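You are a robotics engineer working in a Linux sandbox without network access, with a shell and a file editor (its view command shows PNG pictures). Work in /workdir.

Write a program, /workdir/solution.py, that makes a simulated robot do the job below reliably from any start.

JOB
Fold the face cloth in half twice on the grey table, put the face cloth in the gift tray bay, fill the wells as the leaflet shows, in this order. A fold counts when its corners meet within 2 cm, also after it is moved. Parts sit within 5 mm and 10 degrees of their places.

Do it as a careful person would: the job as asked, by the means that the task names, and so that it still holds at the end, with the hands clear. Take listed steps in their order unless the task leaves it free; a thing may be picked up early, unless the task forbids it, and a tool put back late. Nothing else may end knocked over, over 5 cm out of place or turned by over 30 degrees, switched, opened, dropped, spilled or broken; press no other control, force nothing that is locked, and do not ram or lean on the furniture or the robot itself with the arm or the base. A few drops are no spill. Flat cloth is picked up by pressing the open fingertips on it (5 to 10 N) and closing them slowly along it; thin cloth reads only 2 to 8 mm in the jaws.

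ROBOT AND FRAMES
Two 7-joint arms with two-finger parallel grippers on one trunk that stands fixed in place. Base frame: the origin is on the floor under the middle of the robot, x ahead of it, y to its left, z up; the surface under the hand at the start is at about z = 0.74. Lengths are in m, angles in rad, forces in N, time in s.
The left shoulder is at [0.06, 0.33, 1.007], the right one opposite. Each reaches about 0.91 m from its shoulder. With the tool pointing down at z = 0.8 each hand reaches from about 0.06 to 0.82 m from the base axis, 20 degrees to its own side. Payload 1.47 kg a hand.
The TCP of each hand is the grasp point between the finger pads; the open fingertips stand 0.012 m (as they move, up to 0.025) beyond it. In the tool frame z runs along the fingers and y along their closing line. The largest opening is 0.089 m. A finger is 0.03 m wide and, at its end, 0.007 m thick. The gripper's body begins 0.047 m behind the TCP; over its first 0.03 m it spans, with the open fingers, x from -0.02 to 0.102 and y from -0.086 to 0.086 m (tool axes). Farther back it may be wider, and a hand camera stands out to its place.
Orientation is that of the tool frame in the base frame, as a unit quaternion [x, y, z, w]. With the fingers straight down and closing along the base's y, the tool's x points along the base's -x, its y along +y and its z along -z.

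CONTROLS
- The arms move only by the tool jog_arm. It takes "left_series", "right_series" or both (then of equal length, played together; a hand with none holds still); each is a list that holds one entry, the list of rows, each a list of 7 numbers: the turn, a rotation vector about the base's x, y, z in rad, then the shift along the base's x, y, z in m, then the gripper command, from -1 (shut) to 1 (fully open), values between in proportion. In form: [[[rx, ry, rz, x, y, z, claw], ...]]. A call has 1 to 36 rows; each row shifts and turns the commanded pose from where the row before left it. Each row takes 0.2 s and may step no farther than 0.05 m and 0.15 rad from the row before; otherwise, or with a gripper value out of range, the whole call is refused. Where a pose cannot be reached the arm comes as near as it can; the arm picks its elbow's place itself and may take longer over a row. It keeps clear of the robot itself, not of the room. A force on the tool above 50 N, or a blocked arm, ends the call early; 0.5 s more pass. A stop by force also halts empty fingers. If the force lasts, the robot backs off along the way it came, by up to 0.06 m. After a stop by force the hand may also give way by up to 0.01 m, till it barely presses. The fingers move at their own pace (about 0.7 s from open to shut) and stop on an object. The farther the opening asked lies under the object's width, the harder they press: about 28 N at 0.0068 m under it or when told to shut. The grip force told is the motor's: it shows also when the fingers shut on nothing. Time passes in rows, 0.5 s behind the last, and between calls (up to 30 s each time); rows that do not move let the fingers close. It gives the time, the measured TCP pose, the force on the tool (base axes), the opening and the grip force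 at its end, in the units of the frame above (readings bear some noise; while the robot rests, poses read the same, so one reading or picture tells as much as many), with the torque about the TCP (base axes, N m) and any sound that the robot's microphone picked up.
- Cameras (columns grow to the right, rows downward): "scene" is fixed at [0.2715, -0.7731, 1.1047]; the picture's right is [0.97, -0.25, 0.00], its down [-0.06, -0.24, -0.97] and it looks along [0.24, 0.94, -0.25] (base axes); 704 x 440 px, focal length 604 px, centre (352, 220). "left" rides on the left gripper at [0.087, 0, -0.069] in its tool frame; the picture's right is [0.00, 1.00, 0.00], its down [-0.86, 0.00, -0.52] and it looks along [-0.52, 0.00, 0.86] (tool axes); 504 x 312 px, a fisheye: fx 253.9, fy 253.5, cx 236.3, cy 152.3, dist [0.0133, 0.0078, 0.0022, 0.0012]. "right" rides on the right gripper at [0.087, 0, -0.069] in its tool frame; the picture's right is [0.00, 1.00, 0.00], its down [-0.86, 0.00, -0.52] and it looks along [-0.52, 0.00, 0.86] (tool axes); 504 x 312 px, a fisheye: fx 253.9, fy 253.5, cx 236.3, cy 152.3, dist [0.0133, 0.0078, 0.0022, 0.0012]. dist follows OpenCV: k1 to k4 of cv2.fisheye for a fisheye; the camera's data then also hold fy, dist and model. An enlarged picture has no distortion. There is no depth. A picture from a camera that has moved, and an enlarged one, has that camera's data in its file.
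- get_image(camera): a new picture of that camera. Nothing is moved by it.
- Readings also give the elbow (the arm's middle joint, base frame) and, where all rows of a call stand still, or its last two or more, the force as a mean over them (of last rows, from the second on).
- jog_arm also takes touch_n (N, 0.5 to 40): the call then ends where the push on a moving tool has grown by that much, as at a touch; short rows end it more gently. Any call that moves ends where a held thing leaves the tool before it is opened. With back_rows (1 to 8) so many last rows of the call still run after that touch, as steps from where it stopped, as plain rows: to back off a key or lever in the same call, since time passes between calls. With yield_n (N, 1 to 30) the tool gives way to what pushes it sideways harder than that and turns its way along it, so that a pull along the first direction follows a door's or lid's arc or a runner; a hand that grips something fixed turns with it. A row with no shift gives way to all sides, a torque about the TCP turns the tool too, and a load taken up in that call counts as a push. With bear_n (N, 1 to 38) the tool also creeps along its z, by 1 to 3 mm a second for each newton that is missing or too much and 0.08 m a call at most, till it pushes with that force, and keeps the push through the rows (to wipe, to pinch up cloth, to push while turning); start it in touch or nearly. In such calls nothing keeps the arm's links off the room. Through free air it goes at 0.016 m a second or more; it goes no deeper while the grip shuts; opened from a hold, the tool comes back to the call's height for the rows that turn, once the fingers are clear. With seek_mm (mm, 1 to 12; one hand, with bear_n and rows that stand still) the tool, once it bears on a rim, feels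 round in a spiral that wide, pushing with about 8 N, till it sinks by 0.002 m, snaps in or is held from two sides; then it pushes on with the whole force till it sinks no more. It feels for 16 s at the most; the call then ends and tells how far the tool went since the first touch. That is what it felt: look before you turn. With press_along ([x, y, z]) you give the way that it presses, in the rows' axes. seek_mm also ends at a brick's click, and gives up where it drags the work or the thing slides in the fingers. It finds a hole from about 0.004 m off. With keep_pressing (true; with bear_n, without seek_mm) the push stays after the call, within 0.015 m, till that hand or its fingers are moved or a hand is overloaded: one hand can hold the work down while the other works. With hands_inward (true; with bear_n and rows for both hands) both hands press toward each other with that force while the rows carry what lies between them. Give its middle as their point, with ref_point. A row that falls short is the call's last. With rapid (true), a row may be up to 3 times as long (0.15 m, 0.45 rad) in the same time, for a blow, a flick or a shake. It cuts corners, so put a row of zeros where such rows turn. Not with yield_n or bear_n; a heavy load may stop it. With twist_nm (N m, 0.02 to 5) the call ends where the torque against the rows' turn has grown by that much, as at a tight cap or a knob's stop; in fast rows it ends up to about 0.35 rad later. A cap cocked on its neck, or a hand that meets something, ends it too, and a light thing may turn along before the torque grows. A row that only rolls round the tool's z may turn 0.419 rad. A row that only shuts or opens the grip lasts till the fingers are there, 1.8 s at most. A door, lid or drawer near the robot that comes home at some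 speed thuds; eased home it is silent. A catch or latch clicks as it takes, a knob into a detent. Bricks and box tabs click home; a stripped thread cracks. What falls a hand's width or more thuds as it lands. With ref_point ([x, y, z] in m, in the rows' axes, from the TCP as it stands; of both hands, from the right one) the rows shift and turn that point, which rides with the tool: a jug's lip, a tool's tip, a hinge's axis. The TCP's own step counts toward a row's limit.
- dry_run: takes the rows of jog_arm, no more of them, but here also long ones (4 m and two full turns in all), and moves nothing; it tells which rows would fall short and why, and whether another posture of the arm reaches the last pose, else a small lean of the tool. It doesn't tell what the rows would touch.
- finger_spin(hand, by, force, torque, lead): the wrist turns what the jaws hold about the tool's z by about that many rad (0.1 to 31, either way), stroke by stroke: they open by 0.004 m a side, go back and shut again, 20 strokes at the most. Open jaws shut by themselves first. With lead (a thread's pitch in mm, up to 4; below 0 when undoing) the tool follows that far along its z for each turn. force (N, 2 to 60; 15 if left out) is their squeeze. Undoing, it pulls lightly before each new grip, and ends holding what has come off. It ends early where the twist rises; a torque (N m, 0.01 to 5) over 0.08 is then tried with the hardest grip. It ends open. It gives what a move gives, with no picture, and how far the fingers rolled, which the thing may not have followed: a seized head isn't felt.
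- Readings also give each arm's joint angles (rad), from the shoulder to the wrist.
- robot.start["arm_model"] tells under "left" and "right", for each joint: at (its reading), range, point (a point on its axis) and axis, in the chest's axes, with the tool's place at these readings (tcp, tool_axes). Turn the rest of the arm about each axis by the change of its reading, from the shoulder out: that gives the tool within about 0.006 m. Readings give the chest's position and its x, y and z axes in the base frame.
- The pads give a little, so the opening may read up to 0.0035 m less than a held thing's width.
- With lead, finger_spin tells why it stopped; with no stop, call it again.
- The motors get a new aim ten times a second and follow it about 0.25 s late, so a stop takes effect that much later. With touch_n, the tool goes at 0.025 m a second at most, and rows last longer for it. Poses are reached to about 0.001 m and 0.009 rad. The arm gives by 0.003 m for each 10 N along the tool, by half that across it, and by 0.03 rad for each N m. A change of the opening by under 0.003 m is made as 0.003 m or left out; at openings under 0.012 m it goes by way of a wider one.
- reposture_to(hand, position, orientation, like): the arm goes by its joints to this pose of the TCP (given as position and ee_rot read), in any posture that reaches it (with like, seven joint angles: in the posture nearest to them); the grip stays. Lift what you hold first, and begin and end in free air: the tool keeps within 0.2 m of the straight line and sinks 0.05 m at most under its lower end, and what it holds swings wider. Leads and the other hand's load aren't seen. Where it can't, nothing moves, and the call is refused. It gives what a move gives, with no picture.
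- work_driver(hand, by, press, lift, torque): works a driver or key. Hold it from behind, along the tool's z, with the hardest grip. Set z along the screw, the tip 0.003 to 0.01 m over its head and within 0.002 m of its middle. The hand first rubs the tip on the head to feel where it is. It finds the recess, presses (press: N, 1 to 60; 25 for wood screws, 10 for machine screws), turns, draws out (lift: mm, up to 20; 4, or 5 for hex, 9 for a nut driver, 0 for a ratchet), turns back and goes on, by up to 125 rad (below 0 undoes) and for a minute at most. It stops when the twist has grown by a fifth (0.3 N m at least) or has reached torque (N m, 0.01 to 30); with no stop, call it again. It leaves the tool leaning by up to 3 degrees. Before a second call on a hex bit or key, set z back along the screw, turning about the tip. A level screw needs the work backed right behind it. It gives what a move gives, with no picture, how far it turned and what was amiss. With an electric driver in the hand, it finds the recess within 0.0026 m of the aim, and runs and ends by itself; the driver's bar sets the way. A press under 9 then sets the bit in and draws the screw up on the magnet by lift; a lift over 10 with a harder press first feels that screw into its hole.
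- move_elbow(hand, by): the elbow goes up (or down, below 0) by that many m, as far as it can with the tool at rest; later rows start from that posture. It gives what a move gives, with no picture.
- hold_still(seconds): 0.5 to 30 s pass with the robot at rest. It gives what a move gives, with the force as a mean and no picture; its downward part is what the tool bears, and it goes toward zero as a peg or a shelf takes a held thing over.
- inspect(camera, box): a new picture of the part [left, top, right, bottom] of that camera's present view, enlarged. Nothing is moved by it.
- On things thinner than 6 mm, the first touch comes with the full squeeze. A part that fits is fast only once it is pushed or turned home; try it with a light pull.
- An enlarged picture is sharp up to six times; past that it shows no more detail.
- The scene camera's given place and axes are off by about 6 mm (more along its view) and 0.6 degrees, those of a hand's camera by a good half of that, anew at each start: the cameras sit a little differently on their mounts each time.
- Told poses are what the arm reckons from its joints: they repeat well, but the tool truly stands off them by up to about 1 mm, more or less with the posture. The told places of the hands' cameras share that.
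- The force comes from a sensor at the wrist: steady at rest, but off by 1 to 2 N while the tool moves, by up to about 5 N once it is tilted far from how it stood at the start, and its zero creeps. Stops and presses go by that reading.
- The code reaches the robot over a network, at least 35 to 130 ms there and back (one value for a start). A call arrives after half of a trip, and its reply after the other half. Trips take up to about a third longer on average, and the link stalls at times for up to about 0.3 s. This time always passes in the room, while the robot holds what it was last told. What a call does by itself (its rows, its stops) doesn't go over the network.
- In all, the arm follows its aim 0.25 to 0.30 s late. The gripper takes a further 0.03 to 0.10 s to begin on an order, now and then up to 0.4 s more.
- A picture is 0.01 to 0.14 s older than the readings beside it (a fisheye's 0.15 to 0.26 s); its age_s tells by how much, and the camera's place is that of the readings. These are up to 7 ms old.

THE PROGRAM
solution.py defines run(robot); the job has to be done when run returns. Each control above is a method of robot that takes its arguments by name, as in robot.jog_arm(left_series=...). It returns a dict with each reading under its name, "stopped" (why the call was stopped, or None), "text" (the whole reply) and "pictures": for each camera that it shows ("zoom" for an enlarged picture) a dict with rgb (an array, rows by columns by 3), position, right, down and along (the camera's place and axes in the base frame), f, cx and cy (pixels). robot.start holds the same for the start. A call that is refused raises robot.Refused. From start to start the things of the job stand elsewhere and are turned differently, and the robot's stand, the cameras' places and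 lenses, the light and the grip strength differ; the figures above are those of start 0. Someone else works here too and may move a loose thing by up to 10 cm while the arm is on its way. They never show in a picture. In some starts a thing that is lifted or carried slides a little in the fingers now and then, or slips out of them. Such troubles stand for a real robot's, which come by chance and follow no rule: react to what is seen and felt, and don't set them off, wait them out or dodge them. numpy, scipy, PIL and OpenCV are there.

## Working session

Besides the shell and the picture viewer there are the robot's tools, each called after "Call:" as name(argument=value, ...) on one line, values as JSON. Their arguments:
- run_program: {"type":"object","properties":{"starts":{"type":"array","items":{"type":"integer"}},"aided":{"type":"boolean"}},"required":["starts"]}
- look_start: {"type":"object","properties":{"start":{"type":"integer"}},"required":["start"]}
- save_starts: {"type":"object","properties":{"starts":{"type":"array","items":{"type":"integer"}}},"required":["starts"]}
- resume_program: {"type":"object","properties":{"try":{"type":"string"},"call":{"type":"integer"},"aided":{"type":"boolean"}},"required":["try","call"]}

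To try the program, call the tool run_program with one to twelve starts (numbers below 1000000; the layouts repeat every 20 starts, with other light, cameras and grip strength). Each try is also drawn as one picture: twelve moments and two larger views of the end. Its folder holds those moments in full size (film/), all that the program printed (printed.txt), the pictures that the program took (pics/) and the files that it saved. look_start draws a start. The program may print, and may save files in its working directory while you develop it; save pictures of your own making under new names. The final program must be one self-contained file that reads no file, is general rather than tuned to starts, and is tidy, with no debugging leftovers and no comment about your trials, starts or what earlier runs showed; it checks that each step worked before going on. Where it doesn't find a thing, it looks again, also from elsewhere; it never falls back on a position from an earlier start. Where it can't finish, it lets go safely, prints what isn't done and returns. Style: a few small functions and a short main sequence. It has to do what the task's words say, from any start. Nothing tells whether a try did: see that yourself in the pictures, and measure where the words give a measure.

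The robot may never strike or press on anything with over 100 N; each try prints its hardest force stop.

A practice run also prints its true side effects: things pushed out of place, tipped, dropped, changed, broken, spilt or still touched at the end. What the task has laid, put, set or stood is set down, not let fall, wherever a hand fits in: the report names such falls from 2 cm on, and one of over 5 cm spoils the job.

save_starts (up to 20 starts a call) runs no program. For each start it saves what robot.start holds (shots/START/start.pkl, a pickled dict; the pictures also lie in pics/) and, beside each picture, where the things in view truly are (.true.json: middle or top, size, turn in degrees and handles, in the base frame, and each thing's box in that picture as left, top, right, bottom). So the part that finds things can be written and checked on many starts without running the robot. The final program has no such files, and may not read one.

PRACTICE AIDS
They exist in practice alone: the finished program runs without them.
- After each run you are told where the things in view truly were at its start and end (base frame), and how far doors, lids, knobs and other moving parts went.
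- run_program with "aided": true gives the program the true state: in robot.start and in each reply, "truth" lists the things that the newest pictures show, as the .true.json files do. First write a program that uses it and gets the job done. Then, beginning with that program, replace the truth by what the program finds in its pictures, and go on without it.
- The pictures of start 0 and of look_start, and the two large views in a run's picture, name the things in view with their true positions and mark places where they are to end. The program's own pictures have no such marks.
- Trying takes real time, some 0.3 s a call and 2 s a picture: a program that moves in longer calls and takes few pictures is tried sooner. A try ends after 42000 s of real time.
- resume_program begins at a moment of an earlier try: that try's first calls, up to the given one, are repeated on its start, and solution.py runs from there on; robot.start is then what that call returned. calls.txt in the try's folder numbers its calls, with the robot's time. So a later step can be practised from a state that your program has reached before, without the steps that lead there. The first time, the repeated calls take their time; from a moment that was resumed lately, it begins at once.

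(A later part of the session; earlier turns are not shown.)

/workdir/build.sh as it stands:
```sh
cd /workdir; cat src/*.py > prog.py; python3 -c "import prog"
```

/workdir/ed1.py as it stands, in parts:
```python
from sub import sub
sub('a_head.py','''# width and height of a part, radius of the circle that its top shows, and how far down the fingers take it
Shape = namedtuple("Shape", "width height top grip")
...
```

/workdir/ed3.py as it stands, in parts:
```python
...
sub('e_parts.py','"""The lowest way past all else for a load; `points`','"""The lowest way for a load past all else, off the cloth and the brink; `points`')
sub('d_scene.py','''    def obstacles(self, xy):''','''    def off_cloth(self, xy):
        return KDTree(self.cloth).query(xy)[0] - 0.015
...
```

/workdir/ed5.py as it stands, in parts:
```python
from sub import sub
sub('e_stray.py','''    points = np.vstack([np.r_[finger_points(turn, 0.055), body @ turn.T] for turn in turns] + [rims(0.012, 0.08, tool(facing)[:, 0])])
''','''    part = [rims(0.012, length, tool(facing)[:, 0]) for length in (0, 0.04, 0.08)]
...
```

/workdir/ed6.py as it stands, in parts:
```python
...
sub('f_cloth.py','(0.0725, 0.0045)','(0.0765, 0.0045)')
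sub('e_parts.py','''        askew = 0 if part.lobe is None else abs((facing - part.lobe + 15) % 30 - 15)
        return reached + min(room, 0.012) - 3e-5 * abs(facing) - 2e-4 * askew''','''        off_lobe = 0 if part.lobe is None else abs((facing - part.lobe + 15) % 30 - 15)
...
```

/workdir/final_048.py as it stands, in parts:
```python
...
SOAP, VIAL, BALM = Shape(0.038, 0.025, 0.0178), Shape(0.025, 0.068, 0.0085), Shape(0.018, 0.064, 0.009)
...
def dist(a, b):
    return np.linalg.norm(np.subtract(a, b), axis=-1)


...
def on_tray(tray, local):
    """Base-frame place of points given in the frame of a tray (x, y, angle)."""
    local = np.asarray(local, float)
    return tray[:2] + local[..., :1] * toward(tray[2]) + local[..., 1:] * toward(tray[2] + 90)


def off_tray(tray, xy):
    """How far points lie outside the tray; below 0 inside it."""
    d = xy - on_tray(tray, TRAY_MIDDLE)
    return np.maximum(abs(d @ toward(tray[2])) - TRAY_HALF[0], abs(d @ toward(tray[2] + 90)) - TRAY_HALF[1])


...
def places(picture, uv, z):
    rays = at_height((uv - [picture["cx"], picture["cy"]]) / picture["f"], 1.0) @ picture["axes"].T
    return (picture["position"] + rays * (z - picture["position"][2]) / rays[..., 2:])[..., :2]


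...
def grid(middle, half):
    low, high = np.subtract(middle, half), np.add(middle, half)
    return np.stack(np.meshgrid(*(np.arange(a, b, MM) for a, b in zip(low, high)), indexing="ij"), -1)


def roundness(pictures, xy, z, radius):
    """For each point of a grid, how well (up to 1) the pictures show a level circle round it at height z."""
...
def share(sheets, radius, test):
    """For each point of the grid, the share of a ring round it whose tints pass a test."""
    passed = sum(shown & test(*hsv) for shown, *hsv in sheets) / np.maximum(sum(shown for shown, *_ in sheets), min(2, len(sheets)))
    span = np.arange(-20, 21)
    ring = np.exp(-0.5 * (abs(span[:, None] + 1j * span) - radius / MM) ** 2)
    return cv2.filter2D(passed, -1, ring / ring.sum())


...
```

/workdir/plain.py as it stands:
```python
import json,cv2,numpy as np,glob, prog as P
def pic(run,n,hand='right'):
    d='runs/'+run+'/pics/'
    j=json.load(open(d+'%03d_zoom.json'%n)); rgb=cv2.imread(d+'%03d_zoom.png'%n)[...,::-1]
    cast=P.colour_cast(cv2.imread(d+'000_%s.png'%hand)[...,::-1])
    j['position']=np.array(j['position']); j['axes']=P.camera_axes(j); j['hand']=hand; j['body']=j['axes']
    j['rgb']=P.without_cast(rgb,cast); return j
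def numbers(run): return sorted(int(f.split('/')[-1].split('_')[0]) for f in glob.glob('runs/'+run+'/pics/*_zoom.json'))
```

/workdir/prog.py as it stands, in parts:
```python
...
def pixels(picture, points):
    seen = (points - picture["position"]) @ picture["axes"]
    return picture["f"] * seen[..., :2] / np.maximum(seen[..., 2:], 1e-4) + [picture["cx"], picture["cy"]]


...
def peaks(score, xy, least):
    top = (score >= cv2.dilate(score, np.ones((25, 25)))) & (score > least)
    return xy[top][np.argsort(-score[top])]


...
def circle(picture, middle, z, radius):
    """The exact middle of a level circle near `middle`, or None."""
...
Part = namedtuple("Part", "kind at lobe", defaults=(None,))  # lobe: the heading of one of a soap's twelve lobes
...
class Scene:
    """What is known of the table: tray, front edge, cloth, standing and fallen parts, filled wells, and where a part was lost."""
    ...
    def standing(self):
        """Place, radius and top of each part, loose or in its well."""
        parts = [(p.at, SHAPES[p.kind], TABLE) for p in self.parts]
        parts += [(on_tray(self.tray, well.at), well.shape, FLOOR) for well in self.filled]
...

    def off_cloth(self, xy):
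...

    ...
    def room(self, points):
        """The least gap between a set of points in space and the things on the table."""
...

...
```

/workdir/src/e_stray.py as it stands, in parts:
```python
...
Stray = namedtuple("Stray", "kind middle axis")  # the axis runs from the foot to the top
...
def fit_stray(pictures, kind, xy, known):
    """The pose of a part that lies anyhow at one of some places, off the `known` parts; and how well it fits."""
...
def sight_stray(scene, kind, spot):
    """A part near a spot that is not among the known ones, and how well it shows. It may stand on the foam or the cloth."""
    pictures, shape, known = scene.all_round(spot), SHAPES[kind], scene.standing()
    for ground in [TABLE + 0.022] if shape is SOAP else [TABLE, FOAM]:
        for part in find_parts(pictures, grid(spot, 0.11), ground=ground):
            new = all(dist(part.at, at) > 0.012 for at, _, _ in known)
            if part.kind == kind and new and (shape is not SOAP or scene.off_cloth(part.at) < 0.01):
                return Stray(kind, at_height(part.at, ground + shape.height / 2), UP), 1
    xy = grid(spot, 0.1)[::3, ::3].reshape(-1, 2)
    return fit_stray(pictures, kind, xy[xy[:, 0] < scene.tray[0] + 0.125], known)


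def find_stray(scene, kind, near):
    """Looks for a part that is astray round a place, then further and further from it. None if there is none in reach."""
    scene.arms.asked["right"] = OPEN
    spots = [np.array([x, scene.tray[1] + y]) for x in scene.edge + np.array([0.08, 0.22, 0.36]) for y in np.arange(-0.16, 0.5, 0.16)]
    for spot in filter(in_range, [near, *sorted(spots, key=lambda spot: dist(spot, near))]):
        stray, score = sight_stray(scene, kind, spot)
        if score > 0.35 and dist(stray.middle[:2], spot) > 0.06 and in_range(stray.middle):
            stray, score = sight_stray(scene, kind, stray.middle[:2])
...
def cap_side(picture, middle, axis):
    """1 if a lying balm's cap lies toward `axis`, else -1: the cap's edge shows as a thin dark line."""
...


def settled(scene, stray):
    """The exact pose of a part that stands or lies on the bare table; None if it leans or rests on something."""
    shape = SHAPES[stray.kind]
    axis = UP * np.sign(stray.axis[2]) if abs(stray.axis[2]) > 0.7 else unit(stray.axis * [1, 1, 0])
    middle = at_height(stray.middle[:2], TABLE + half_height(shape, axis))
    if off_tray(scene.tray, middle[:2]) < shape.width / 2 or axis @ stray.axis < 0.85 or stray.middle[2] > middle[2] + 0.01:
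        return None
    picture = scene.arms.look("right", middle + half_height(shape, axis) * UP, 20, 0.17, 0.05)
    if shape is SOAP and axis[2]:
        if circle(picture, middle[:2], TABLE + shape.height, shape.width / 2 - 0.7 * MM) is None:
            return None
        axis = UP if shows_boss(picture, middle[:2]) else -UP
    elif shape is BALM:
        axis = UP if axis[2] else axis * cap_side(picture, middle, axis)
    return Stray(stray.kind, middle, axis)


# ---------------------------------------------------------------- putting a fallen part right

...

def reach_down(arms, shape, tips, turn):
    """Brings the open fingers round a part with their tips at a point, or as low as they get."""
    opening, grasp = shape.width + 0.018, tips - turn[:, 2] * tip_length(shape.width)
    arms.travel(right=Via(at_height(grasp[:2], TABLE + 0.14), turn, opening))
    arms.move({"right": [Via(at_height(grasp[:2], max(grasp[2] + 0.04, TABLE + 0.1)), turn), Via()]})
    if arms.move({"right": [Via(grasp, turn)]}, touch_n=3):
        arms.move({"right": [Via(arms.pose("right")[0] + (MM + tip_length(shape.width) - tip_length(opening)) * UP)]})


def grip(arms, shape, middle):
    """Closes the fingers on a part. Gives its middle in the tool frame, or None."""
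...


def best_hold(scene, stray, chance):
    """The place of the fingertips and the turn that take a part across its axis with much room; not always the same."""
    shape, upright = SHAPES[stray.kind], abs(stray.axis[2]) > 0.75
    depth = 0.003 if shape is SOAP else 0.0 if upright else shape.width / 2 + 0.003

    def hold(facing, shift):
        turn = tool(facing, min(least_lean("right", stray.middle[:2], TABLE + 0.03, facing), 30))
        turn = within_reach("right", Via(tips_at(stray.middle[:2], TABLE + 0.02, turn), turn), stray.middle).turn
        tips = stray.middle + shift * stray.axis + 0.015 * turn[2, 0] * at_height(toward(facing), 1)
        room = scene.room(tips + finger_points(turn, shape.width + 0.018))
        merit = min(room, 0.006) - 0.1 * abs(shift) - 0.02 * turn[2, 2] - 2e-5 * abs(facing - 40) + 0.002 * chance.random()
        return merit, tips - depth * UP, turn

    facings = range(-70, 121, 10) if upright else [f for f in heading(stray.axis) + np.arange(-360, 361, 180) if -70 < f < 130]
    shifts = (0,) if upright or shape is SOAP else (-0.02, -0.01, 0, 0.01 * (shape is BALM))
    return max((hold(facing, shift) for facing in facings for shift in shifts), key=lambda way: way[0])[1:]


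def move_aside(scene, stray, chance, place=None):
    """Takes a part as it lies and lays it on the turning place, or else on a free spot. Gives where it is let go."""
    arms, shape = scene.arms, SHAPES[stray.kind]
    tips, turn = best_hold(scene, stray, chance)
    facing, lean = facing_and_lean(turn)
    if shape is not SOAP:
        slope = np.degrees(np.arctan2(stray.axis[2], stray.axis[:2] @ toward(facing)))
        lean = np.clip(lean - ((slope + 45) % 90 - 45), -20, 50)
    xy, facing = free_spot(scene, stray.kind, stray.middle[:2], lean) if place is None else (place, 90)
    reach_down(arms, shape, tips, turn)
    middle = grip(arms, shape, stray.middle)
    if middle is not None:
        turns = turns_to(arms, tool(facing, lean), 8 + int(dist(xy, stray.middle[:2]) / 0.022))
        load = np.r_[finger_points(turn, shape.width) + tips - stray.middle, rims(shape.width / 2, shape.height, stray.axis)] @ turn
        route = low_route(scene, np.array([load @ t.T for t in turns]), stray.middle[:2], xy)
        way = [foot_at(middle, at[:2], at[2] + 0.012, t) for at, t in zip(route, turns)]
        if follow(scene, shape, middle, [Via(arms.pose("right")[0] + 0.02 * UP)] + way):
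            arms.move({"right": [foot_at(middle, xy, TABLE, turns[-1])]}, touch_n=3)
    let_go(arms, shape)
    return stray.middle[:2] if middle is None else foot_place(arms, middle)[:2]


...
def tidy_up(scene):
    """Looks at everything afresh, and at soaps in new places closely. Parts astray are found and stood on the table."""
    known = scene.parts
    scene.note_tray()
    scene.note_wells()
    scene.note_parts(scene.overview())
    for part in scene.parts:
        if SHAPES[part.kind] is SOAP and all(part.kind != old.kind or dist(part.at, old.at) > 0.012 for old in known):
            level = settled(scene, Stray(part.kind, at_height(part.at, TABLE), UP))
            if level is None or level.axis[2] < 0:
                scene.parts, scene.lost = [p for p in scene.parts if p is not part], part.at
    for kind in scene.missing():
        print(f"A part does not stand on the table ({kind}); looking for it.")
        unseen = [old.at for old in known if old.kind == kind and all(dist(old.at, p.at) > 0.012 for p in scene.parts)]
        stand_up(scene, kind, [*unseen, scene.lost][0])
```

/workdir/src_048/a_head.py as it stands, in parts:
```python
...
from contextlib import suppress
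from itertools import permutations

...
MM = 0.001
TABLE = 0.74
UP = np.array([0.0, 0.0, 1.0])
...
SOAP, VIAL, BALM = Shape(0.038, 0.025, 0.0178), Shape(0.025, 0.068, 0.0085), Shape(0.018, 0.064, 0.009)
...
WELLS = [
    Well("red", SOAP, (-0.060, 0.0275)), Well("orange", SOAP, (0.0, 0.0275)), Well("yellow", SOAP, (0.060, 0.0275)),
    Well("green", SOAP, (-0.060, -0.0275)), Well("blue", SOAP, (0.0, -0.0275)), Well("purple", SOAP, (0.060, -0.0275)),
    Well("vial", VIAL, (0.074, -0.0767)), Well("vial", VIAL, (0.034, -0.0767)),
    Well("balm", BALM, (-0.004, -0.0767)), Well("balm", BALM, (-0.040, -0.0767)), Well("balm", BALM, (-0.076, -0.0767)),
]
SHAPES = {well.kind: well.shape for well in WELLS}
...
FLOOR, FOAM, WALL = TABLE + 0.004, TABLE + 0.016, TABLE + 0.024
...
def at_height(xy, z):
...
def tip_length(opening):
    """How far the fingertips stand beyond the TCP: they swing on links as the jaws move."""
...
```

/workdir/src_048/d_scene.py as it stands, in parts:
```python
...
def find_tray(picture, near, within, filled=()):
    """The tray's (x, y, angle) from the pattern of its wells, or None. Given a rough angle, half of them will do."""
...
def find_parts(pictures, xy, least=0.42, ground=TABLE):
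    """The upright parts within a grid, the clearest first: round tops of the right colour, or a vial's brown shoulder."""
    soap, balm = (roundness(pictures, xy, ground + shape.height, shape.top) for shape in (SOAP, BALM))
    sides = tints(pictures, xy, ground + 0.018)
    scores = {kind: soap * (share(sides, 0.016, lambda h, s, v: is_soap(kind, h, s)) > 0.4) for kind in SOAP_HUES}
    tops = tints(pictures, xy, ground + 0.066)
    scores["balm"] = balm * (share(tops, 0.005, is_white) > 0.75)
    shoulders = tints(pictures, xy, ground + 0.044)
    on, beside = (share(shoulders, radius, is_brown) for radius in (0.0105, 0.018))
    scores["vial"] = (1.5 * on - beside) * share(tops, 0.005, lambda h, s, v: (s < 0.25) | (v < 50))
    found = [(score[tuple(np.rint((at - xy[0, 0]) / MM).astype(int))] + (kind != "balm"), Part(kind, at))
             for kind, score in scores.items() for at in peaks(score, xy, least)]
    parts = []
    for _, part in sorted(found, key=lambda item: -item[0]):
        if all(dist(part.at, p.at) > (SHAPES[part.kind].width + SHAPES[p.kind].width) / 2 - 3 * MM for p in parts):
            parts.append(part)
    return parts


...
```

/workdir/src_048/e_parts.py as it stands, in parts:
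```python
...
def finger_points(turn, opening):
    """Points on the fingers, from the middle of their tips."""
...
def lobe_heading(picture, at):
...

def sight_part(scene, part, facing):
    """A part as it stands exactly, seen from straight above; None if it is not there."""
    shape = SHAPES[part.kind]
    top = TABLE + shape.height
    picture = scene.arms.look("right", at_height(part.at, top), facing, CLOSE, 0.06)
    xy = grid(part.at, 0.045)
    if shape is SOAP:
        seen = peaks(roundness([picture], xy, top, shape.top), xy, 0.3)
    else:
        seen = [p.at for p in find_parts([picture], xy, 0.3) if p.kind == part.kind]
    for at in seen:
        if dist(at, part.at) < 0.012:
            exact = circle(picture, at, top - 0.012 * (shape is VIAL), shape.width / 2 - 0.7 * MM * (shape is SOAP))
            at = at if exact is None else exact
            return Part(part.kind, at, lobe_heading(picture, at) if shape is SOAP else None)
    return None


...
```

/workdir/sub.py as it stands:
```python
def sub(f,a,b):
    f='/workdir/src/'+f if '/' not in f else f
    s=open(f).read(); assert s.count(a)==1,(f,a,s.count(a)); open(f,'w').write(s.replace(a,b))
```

```bash
cd /workdir; python - <<'E'
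from sub import sub
sub('d_scene.py','''    scores["vial"] = (1.5 * on - beside) * share(tops, 0.005, lambda h, s, v: (s < 0.25) | (v < 50))
''','''    cap = np.clip(4 * cv2.dilate(roundness(pictures, xy, ground + VIAL.height, VIAL.top), np.ones((5, 5))), 0, 1.25)
    scores["vial"] = (1.5 * on - beside) * cap * share(tops, 0.005, lambda h, s, v: (s < 0.25) | (v < 50))
''')
sub('d_scene.py',"round tops of the right colour, or a vial's brown shoulder.","round tops of the right colour, a vial's over a brown shoulder.")
E
sh build.sh; cat > t81.py <<'E'
from plain import *
import final_048 as Q
np.set_printoptions(suppress=True,precision=2,linewidth=200)
def vials(M,ps,mid,half,least,ground=P.TABLE):
    xy=P.grid(mid,half); out=[]
    for p in M.find_parts(ps,xy,least,ground):
        if p.kind=='vial':
            hi=least
            while hi<1.3 and any(q.kind=='vial' and P.dist(q.at,p.at)<.004 for q in M.find_parts(ps,P.grid(p.at,.035),hi+.1,ground)): hi+=.1
            out.append('%d,%d>%.2f'%(*p.at*1000,hi))
    return ' '.join(out)
for run in sorted(glob.glob('runs/048*')):
    run=run[5:]; N=numbers(run); tray=P.find_tray(pic(run,N[0]),np.array([.62,-.1]),.22)
    ps=[pic(run,n) for n in N[1:4]]+[pic(run,n,'left') for n in N[7:9]]
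    s=run[-3:]+' ov '+vials(Q,ps,tray[:2]+[-.13,.17],(.2,.38),.42)+' | '+vials(P,ps,tray[:2]+[-.13,.17],(.2,.38),.42)
    if run[-3:] not in('258','259'):
        s+=' || wells '+vials(P,[pic(run,n) for n in N[-3:]],P.on_tray(tray,(0,-.03)),.13,.3,P.FLOOR)
        for n in N[-14:-3]:
            p=pic(run,n); c=P.places(p,np.array(p['rgb'].shape[1::-1])/2,.808)
            if P.off_tray(tray,c)>0:
                a=vials(Q,[p],c,.03,.3)
                if a: s+=' || close '+a+' | '+vials(P,[p],c,.03,.3)
    print(s)
run='048_start259'
for ns in ((297,300,303),(316,319,322),(360,363,366),(404,407,410),(460,463,466),(478,482,485),(495,498,501),(633,636,639),(604,607,610)):
    ps=[pic(run,n) for n in ns]; spot=np.mean([P.places(p,np.array(p['rgb'].shape[1::-1])/2,P.FOAM) for p in ps],0); print(ns,vials(P,ps,spot,.11,.3),'|',vials(P,ps,spot,.11,.3,P.FOAM))
for t in ((307,310,313),(469,472,475),(663,666,669),(957,960,963),(1108,1112,1115),(1250,1253,1256),(1391,1394,1397)): print(t,vials(P,[pic(run,n) for n in t],np.array([.5,.1]),(.2,.38),.32))
E
python t81.py
```

```text
252 ov 443,-231>0.52 363,-11>0.42 | 443,-231>0.72 363,-10>0.62 || wells 693,-233>0.80 652,-233>0.60 || close 440,-230>1.10 | 440,-230>1.30 || close 357,-5>1.10 | 357,-5>1.30
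253 ov 492,-103>0.72 417,52>0.72 | 492,-103>0.92 417,52>0.92 || wells 701,-185>1.10 660,-183>1.00 || close 491,-106>1.10 | 491,-106>1.30 || close 415,50>1.10 | 415,50>1.30
255 ov 418,60>0.62 372,-134>0.62 | 418,60>0.72 371,-135>0.72 || wells 703,-183>1.10 664,-183>1.00 || close 371,-140>1.00 | 371,-140>1.30 || close 418,59>1.00 | 418,59>1.30
256 ov 302,174>0.72 441,-56>0.62 | 302,174>0.92 441,-56>0.82 || wells 653,-132>1.10 614,-131>1.10 || close 442,-57>1.00 | 442,-57>1.30 || close 302,177>1.00 | 302,177>1.30
257 ov 461,-5>0.52 | 461,-5>0.62 359,208>0.42 || wells 702,-181>1.20 660,-180>1.00 || close 460,-3>1.00 | 460,-3>1.20 || close 388,48>1.00 | 388,48>1.20
258 ov 374,-1>0.62 405,122>0.52 | 374,-1>0.72 405,122>0.62
259 ov 380,121>0.52 367,-105>0.52 | 380,121>0.72 367,-105>0.62
260 ov 367,-131>0.52 433,185>0.42 | 367,-131>0.52 433,185>0.52 || wells 702,-133>1.20 662,-133>1.00 || close 366,-130>1.00 | 366,-130>1.30 || close 480,168>1.00 | 480,168>1.20
261 ov 469,-242>0.72 568,-219>0.52 | 469,-242>0.82 568,-219>0.62 || wells 797,-231>0.70 757,-231>0.50 || close 568,-219>1.10 | 568,-219>1.30 || close 469,-242>1.10 | 469,-242>1.30
264 ov 327,-306>0.62 400,-70>0.42 | 327,-306>0.82 400,-70>0.62 || wells 649,-281>1.00 611,-282>1.00 || close 325,-309>1.00 | 325,-309>1.30 || close 399,-69>1.10 | 399,-69>1.30
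270 ov 403,-52>0.52 438,102>0.42 | 403,-52>0.62 439,103>0.42 || wells 649,-235>1.00 606,-233>0.90 || close 403,-51>1.10 | 403,-51>1.30 || close 320,-53>1.10 | 320,-53>1.30
274 ov 366,-34>0.72 406,-264>0.72 | 366,-34>0.92 406,-264>0.92 || wells 699,-282>1.10 658,-283>1.10 || close 442,-123>1.00 | 442,-123>1.30 || close 365,-33>1.10 | 365,-33>1.30
(297, 300, 303)  | 
(316, 319, 322)  | 
(360, 363, 366)  | 
(404, 407, 410)  | 
(460, 463, 466) 718,-137>0.40 | 
(478, 482, 485)  | 711,-141>0.30
(495, 498, 501)  | 
(633, 636, 639)  | 
(604, 607, 610)  | 
(307, 310, 313) 379,119>0.92
(469, 472, 475) 
(663, 666, 669) 455,-127>0.32
(957, 960, 963) 454,-126>0.32
(1108, 1112, 1115) 662,-100>0.42 455,-126>0.32
(1250, 1253, 1256) 442,-125>0.32 658,-102>0.32
(1391, 1394, 1397) 667,-91>0.52 443,-124>0.32
```

```bash
cd /workdir; python - <<'E'
from sub import sub
sub('e_stray.py','''    elif shape is BALM:
        axis = UP if axis[2] else axis * cap_side(picture, middle, axis)
    return Stray(stray.kind, middle, axis)
''','''    elif shape is BALM:
        axis = UP if axis[2] else axis * cap_side(picture, middle, axis)
    if shape is not SOAP and axis[2] > 0 and tall_at(picture, stray.kind, middle[:2]) is None:
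        return None
    return Stray(stray.kind, middle, axis)
''')
sub('e_parts.py','''    xy = grid(part.at, 0.045)
    if shape is SOAP:
        seen = peaks(roundness([picture], xy, top, shape.top), xy, 0.3)
    else:
        seen = [p.at for p in find_parts([picture], xy, 0.3) if p.kind == part.kind]
    for at in seen:
        if dist(at, part.at) < 0.012:
            exact = circle(picture, at, top - 0.012 * (shape is VIAL), shape.width / 2 - 0.7 * MM * (shape is SOAP))
            at = at if exact is None else exact
            return Part(part.kind, at, lobe_heading(picture, at) if shape is SOAP else None)
    return None
''','''    at = top_near(picture, part.kind, part.at)
    if at is None:
        return None
    exact = circle(picture, at, top - 0.012 * (shape is VIAL), shape.width / 2 - 0.7 * MM * (shape is SOAP))
    at = at if exact is None else exact
    return Part(part.kind, at, lobe_heading(picture, at) if shape is SOAP else None)
''')
sub('e_parts.py','''def sight_part(scene, part, facing):''','''def top_near(picture, kind, near):
    """Where a picture from straight above shows the top of an upright part, close to a place; or None."""
    xy = grid(near, 0.045)
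    if SHAPES[kind] is SOAP:
        seen = peaks(roundness([picture], xy, TABLE + SOAP.height, SOAP.top), xy, 0.3)
    else:
        seen = [part.at for part in find_parts([picture], xy, 0.3) if part.kind == kind]
    return next((at for at in seen if dist(at, near) < 0.012), None)


def sight_part(scene, part, facing):''')
sub('e_stray.py','tall_at(picture','top_near(picture')
sub('e_stray.py','''and at soaps in new places closely''','''and at parts in new places closely''')
sub('e_stray.py','''        if SHAPES[part.kind] is SOAP and all(part.kind != old.kind''','''        if all(part.kind != old.kind''')
sub('e_stray.py','''def reach_down(arms, shape, tips, turn):
    """Brings the open fingers round a part with their tips at a point, or as low as they get."""
    opening, grasp = shape.width + 0.018, tips - turn[:, 2] * tip_length(shape.width)
''','''def reach_down(arms, shape, tips, turn, play=0.018):
    """Brings the open fingers round a part with their tips at a point, or as low as they get."""
    opening, grasp = shape.width + play, tips - turn[:, 2] * tip_length(shape.width)
''')
sub('e_stray.py','''    """The place of the fingertips and the turn that take a part across its axis with much room; not always the same."""''','''    """The fingertips' place, the turn and the play with which a part is best taken across its axis; not always the same."""''')
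sub('e_stray.py','''    def hold(facing, shift):''','''    def hold(facing, shift, play):''')
sub('e_stray.py','''        room = scene.room(tips + finger_points(turn, shape.width + 0.018))
        merit = min(room, 0.006) - 0.1 * abs(shift) - 0.02 * turn[2, 2] - 2e-5 * abs(facing - 40) + 0.002 * chance.random()
        return merit, tips - depth * UP, turn
''','''        room = scene.room(tips + finger_points(turn, shape.width + play))
        merit = min(room, 0.006, play / 3) - 0.1 * abs(shift) - 0.02 * turn[2, 2] - 2e-5 * abs(facing - 40) + 0.002 * chance.random()
        return merit, tips - depth * UP, turn, play
''')
sub('e_stray.py','''    shifts = (0,) if upright or shape is SOAP else (-0.02, -0.01, 0, 0.01 * (shape is BALM))
    return max((hold(facing, shift) for facing in facings for shift in shifts), key=lambda way: way[0])[1:]
''','''    shifts = (0,) if upright or shape is SOAP else np.arange(-0.035, 0.036 if shape is BALM else 0.011, 0.005)
    return max((hold(*choice) for choice in product(facings, shifts, (0.01, 0.018))), key=lambda way: way[0])[1:]
''')
sub('e_stray.py','''    tips, turn = best_hold(scene, stray, chance)
''','''    tips, turn, play = best_hold(scene, stray, chance)
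''')
sub('e_stray.py','''    reach_down(arms, shape, tips, turn)
    middle = grip(arms, shape, stray.middle)''','''    reach_down(arms, shape, tips, turn, play)
    middle = grip(arms, shape, stray.middle)''')
sub('a_head.py','from itertools import permutations','from itertools import permutations, product')
sub('e_stray.py','''    for ground in [TABLE + 0.022] if shape is SOAP else [TABLE, FOAM]:
        for part in find_parts(pictures, grid(spot, 0.11), ground=ground):
            new = all(dist(part.at, at) > 0.012 for at, _, _ in known)
            if part.kind == kind and new and (shape is not SOAP or scene.off_cloth(part.at) < 0.01):
                return Stray(kind, at_height(part.at, ground + shape.height / 2), UP), 1
    xy = grid(spot, 0.1)[::3, ::3].reshape(-1, 2)
    return fit_stray(pictures, kind, xy[xy[:, 0] < scene.tray[0] + 0.125], known)
''','''    xy = grid(spot, 0.1)[::3, ::3].reshape(-1, 2)
    stray, score = fit_stray(pictures, kind, xy[xy[:, 0] < scene.tray[0] + 0.125], known)
    if shape is not SOAP and score > 0.55 and stray.axis[2] < 0.9:
        return stray, score
    for ground in [TABLE + 0.022] if shape is SOAP else [TABLE, FOAM]:
        for part in find_parts(pictures, grid(spot, 0.11), ground=ground):
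            new = all(dist(part.at, at) > 0.012 for at, _, _ in known)
            if part.kind == kind and new and (shape is not SOAP or scene.off_cloth(part.at) < 0.01):
                return Stray(kind, at_height(part.at, ground + shape.height / 2), UP), 1
    return stray, score
''')
E
sh build.sh; cat > t82.py <<'E'
from plain import *
import time
np.set_printoptions(suppress=True,precision=3,linewidth=200)
# fit on upright talls in their wells, and on nothing
for s in (252,255,256,257,261,270,274):
    run='048_start%d'%s; N=numbers(run); ps=[pic(run,n) for n in N[-3:]]
    sc=P.Scene.__new__(P.Scene); sc.parts=[]; sc.tray=P.find_tray(pic(run,N[0]),np.array([.62,-.1]),.22); o=[]
    for i,kind in ((7,'vial'),(9,'balm'),(None,'vial'),(None,'balm')):
        sc.filled=[w for j,w in enumerate(P.WELLS) if j!=i]; xy=P.grid(P.on_tray(sc.tray,(0,-.03)),0.1)[::3,::3].reshape(-1,2)
        t=time.time(); st,score=P.fit_stray(ps,kind,xy,sc.standing())
        o.append('%s %s az %.2f %.2f'%(kind,(st.middle-P.at_height(P.on_tray(sc.tray,P.WELLS[i or 7].at),.777))*1,st.axis[2],score) if st else 'none')
    print(s,' | '.join(o),'%.1fs'%(time.time()-t))
run='048_start259'; sc.filled=P.WELLS[:6]; sc.fallen=[]; sc.cloth=np.zeros((1,2)); sc.tray=np.array([.6255,-.0625,1.]); tiles=[]
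for ns in ((316,319,322),(331,334,337),(375,378,381),(404,407,410),(546,549,552),(604,607,610)):
    ps=[pic(run,n) for n in ns]; xy=P.grid((.66,-.125),0.06)[::3,::3].reshape(-1,2)
    st,score=P.fit_stray(ps,'vial',xy,sc.standing())
    tips,turn,play=P.best_hold(sc,st,np.random.default_rng(1)); t0=tips+.0155*P.UP
    print(ns,st.middle,'shift %.3f'%((t0-st.middle)@st.axis),play,'room %.4f'%sc.room(t0+P.finger_points(turn,.025+play)))
    p=ps[1]; raw=cv2.imread('runs/%s/pics/%03d_zoom.png'%(run,ns[1]))
    for q in P.pixels(p,(t0+P.finger_points(turn,.025+play))[::5]).astype(int): cv2.circle(raw,tuple(q),3,(0,0,255),-1)
    c=P.pixels(p,st.middle).astype(int); r=int(raw.shape[0]*.25)
    tiles.append(cv2.resize(cv2.getRectSubPix(raw,(2*r,2*r),(float(c[0]),float(c[1]))),(330,330)))
cv2.imwrite('v/b.png',np.hstack(tiles))
E
python t82.py
```

```text
252 vial [-0.002  0.002  0.007] az 0.88 0.40 | balm [0.005 0.012 0.04 ] az 0.75 0.40 | vial [-0.039  0.056 -0.002] az 0.78 0.27 | none 0.1s
255 vial [0.    0.008 0.014] az 0.87 0.43 | balm [ 0.012 -0.002  0.045] az 0.84 0.44 | vial [-0.105  0.012  0.011] az -0.79 0.32 | balm [-0.111  0.003  0.006] az -0.96 0.21 1.0s
256 vial [-0.     0.001  0.012] az -0.76 0.40 | balm [0.002 0.016 0.047] az 0.75 0.40 | none | none 0.1s
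257 vial [0.003 0.    0.   ] az 0.98 0.44 | balm [0.006 0.009 0.041] az -0.74 0.42 | vial [-0.019  0.     0.017] az 0.24 0.35 | balm [-0.017 -0.006  0.037] az 0.37 0.25 1.1s
261 vial [0.002 0.003 0.005] az 0.89 0.40 | balm [0.009 0.014 0.039] az -0.76 0.43 | none | none 0.1s
270 vial [-0.001  0.002  0.002] az 0.96 0.40 | balm [0.006 0.016 0.045] az 0.75 0.44 | none | none 0.1s
274 vial [0.001 0.01  0.022] az 0.84 0.44 | balm [-0.011  0.008  0.005] az -0.87 0.46 | none | none 0.0s
(316, 319, 322) [ 0.645 -0.119  0.764] shift -0.035 0.018 room 0.0036
(331, 334, 337) [ 0.644 -0.116  0.765] shift -0.035 0.018 room 0.0015
(375, 378, 381) [ 0.642 -0.118  0.763] shift -0.035 0.018 room 0.0047
(404, 407, 410) [ 0.657 -0.135  0.766] shift -0.030 0.018 room 0.0051
(546, 549, 552) [ 0.641 -0.116  0.765] shift -0.035 0.018 room 0.0031
(604, 607, 610) [ 0.643 -0.114  0.765] shift -0.005 0.018 room -0.0039
```

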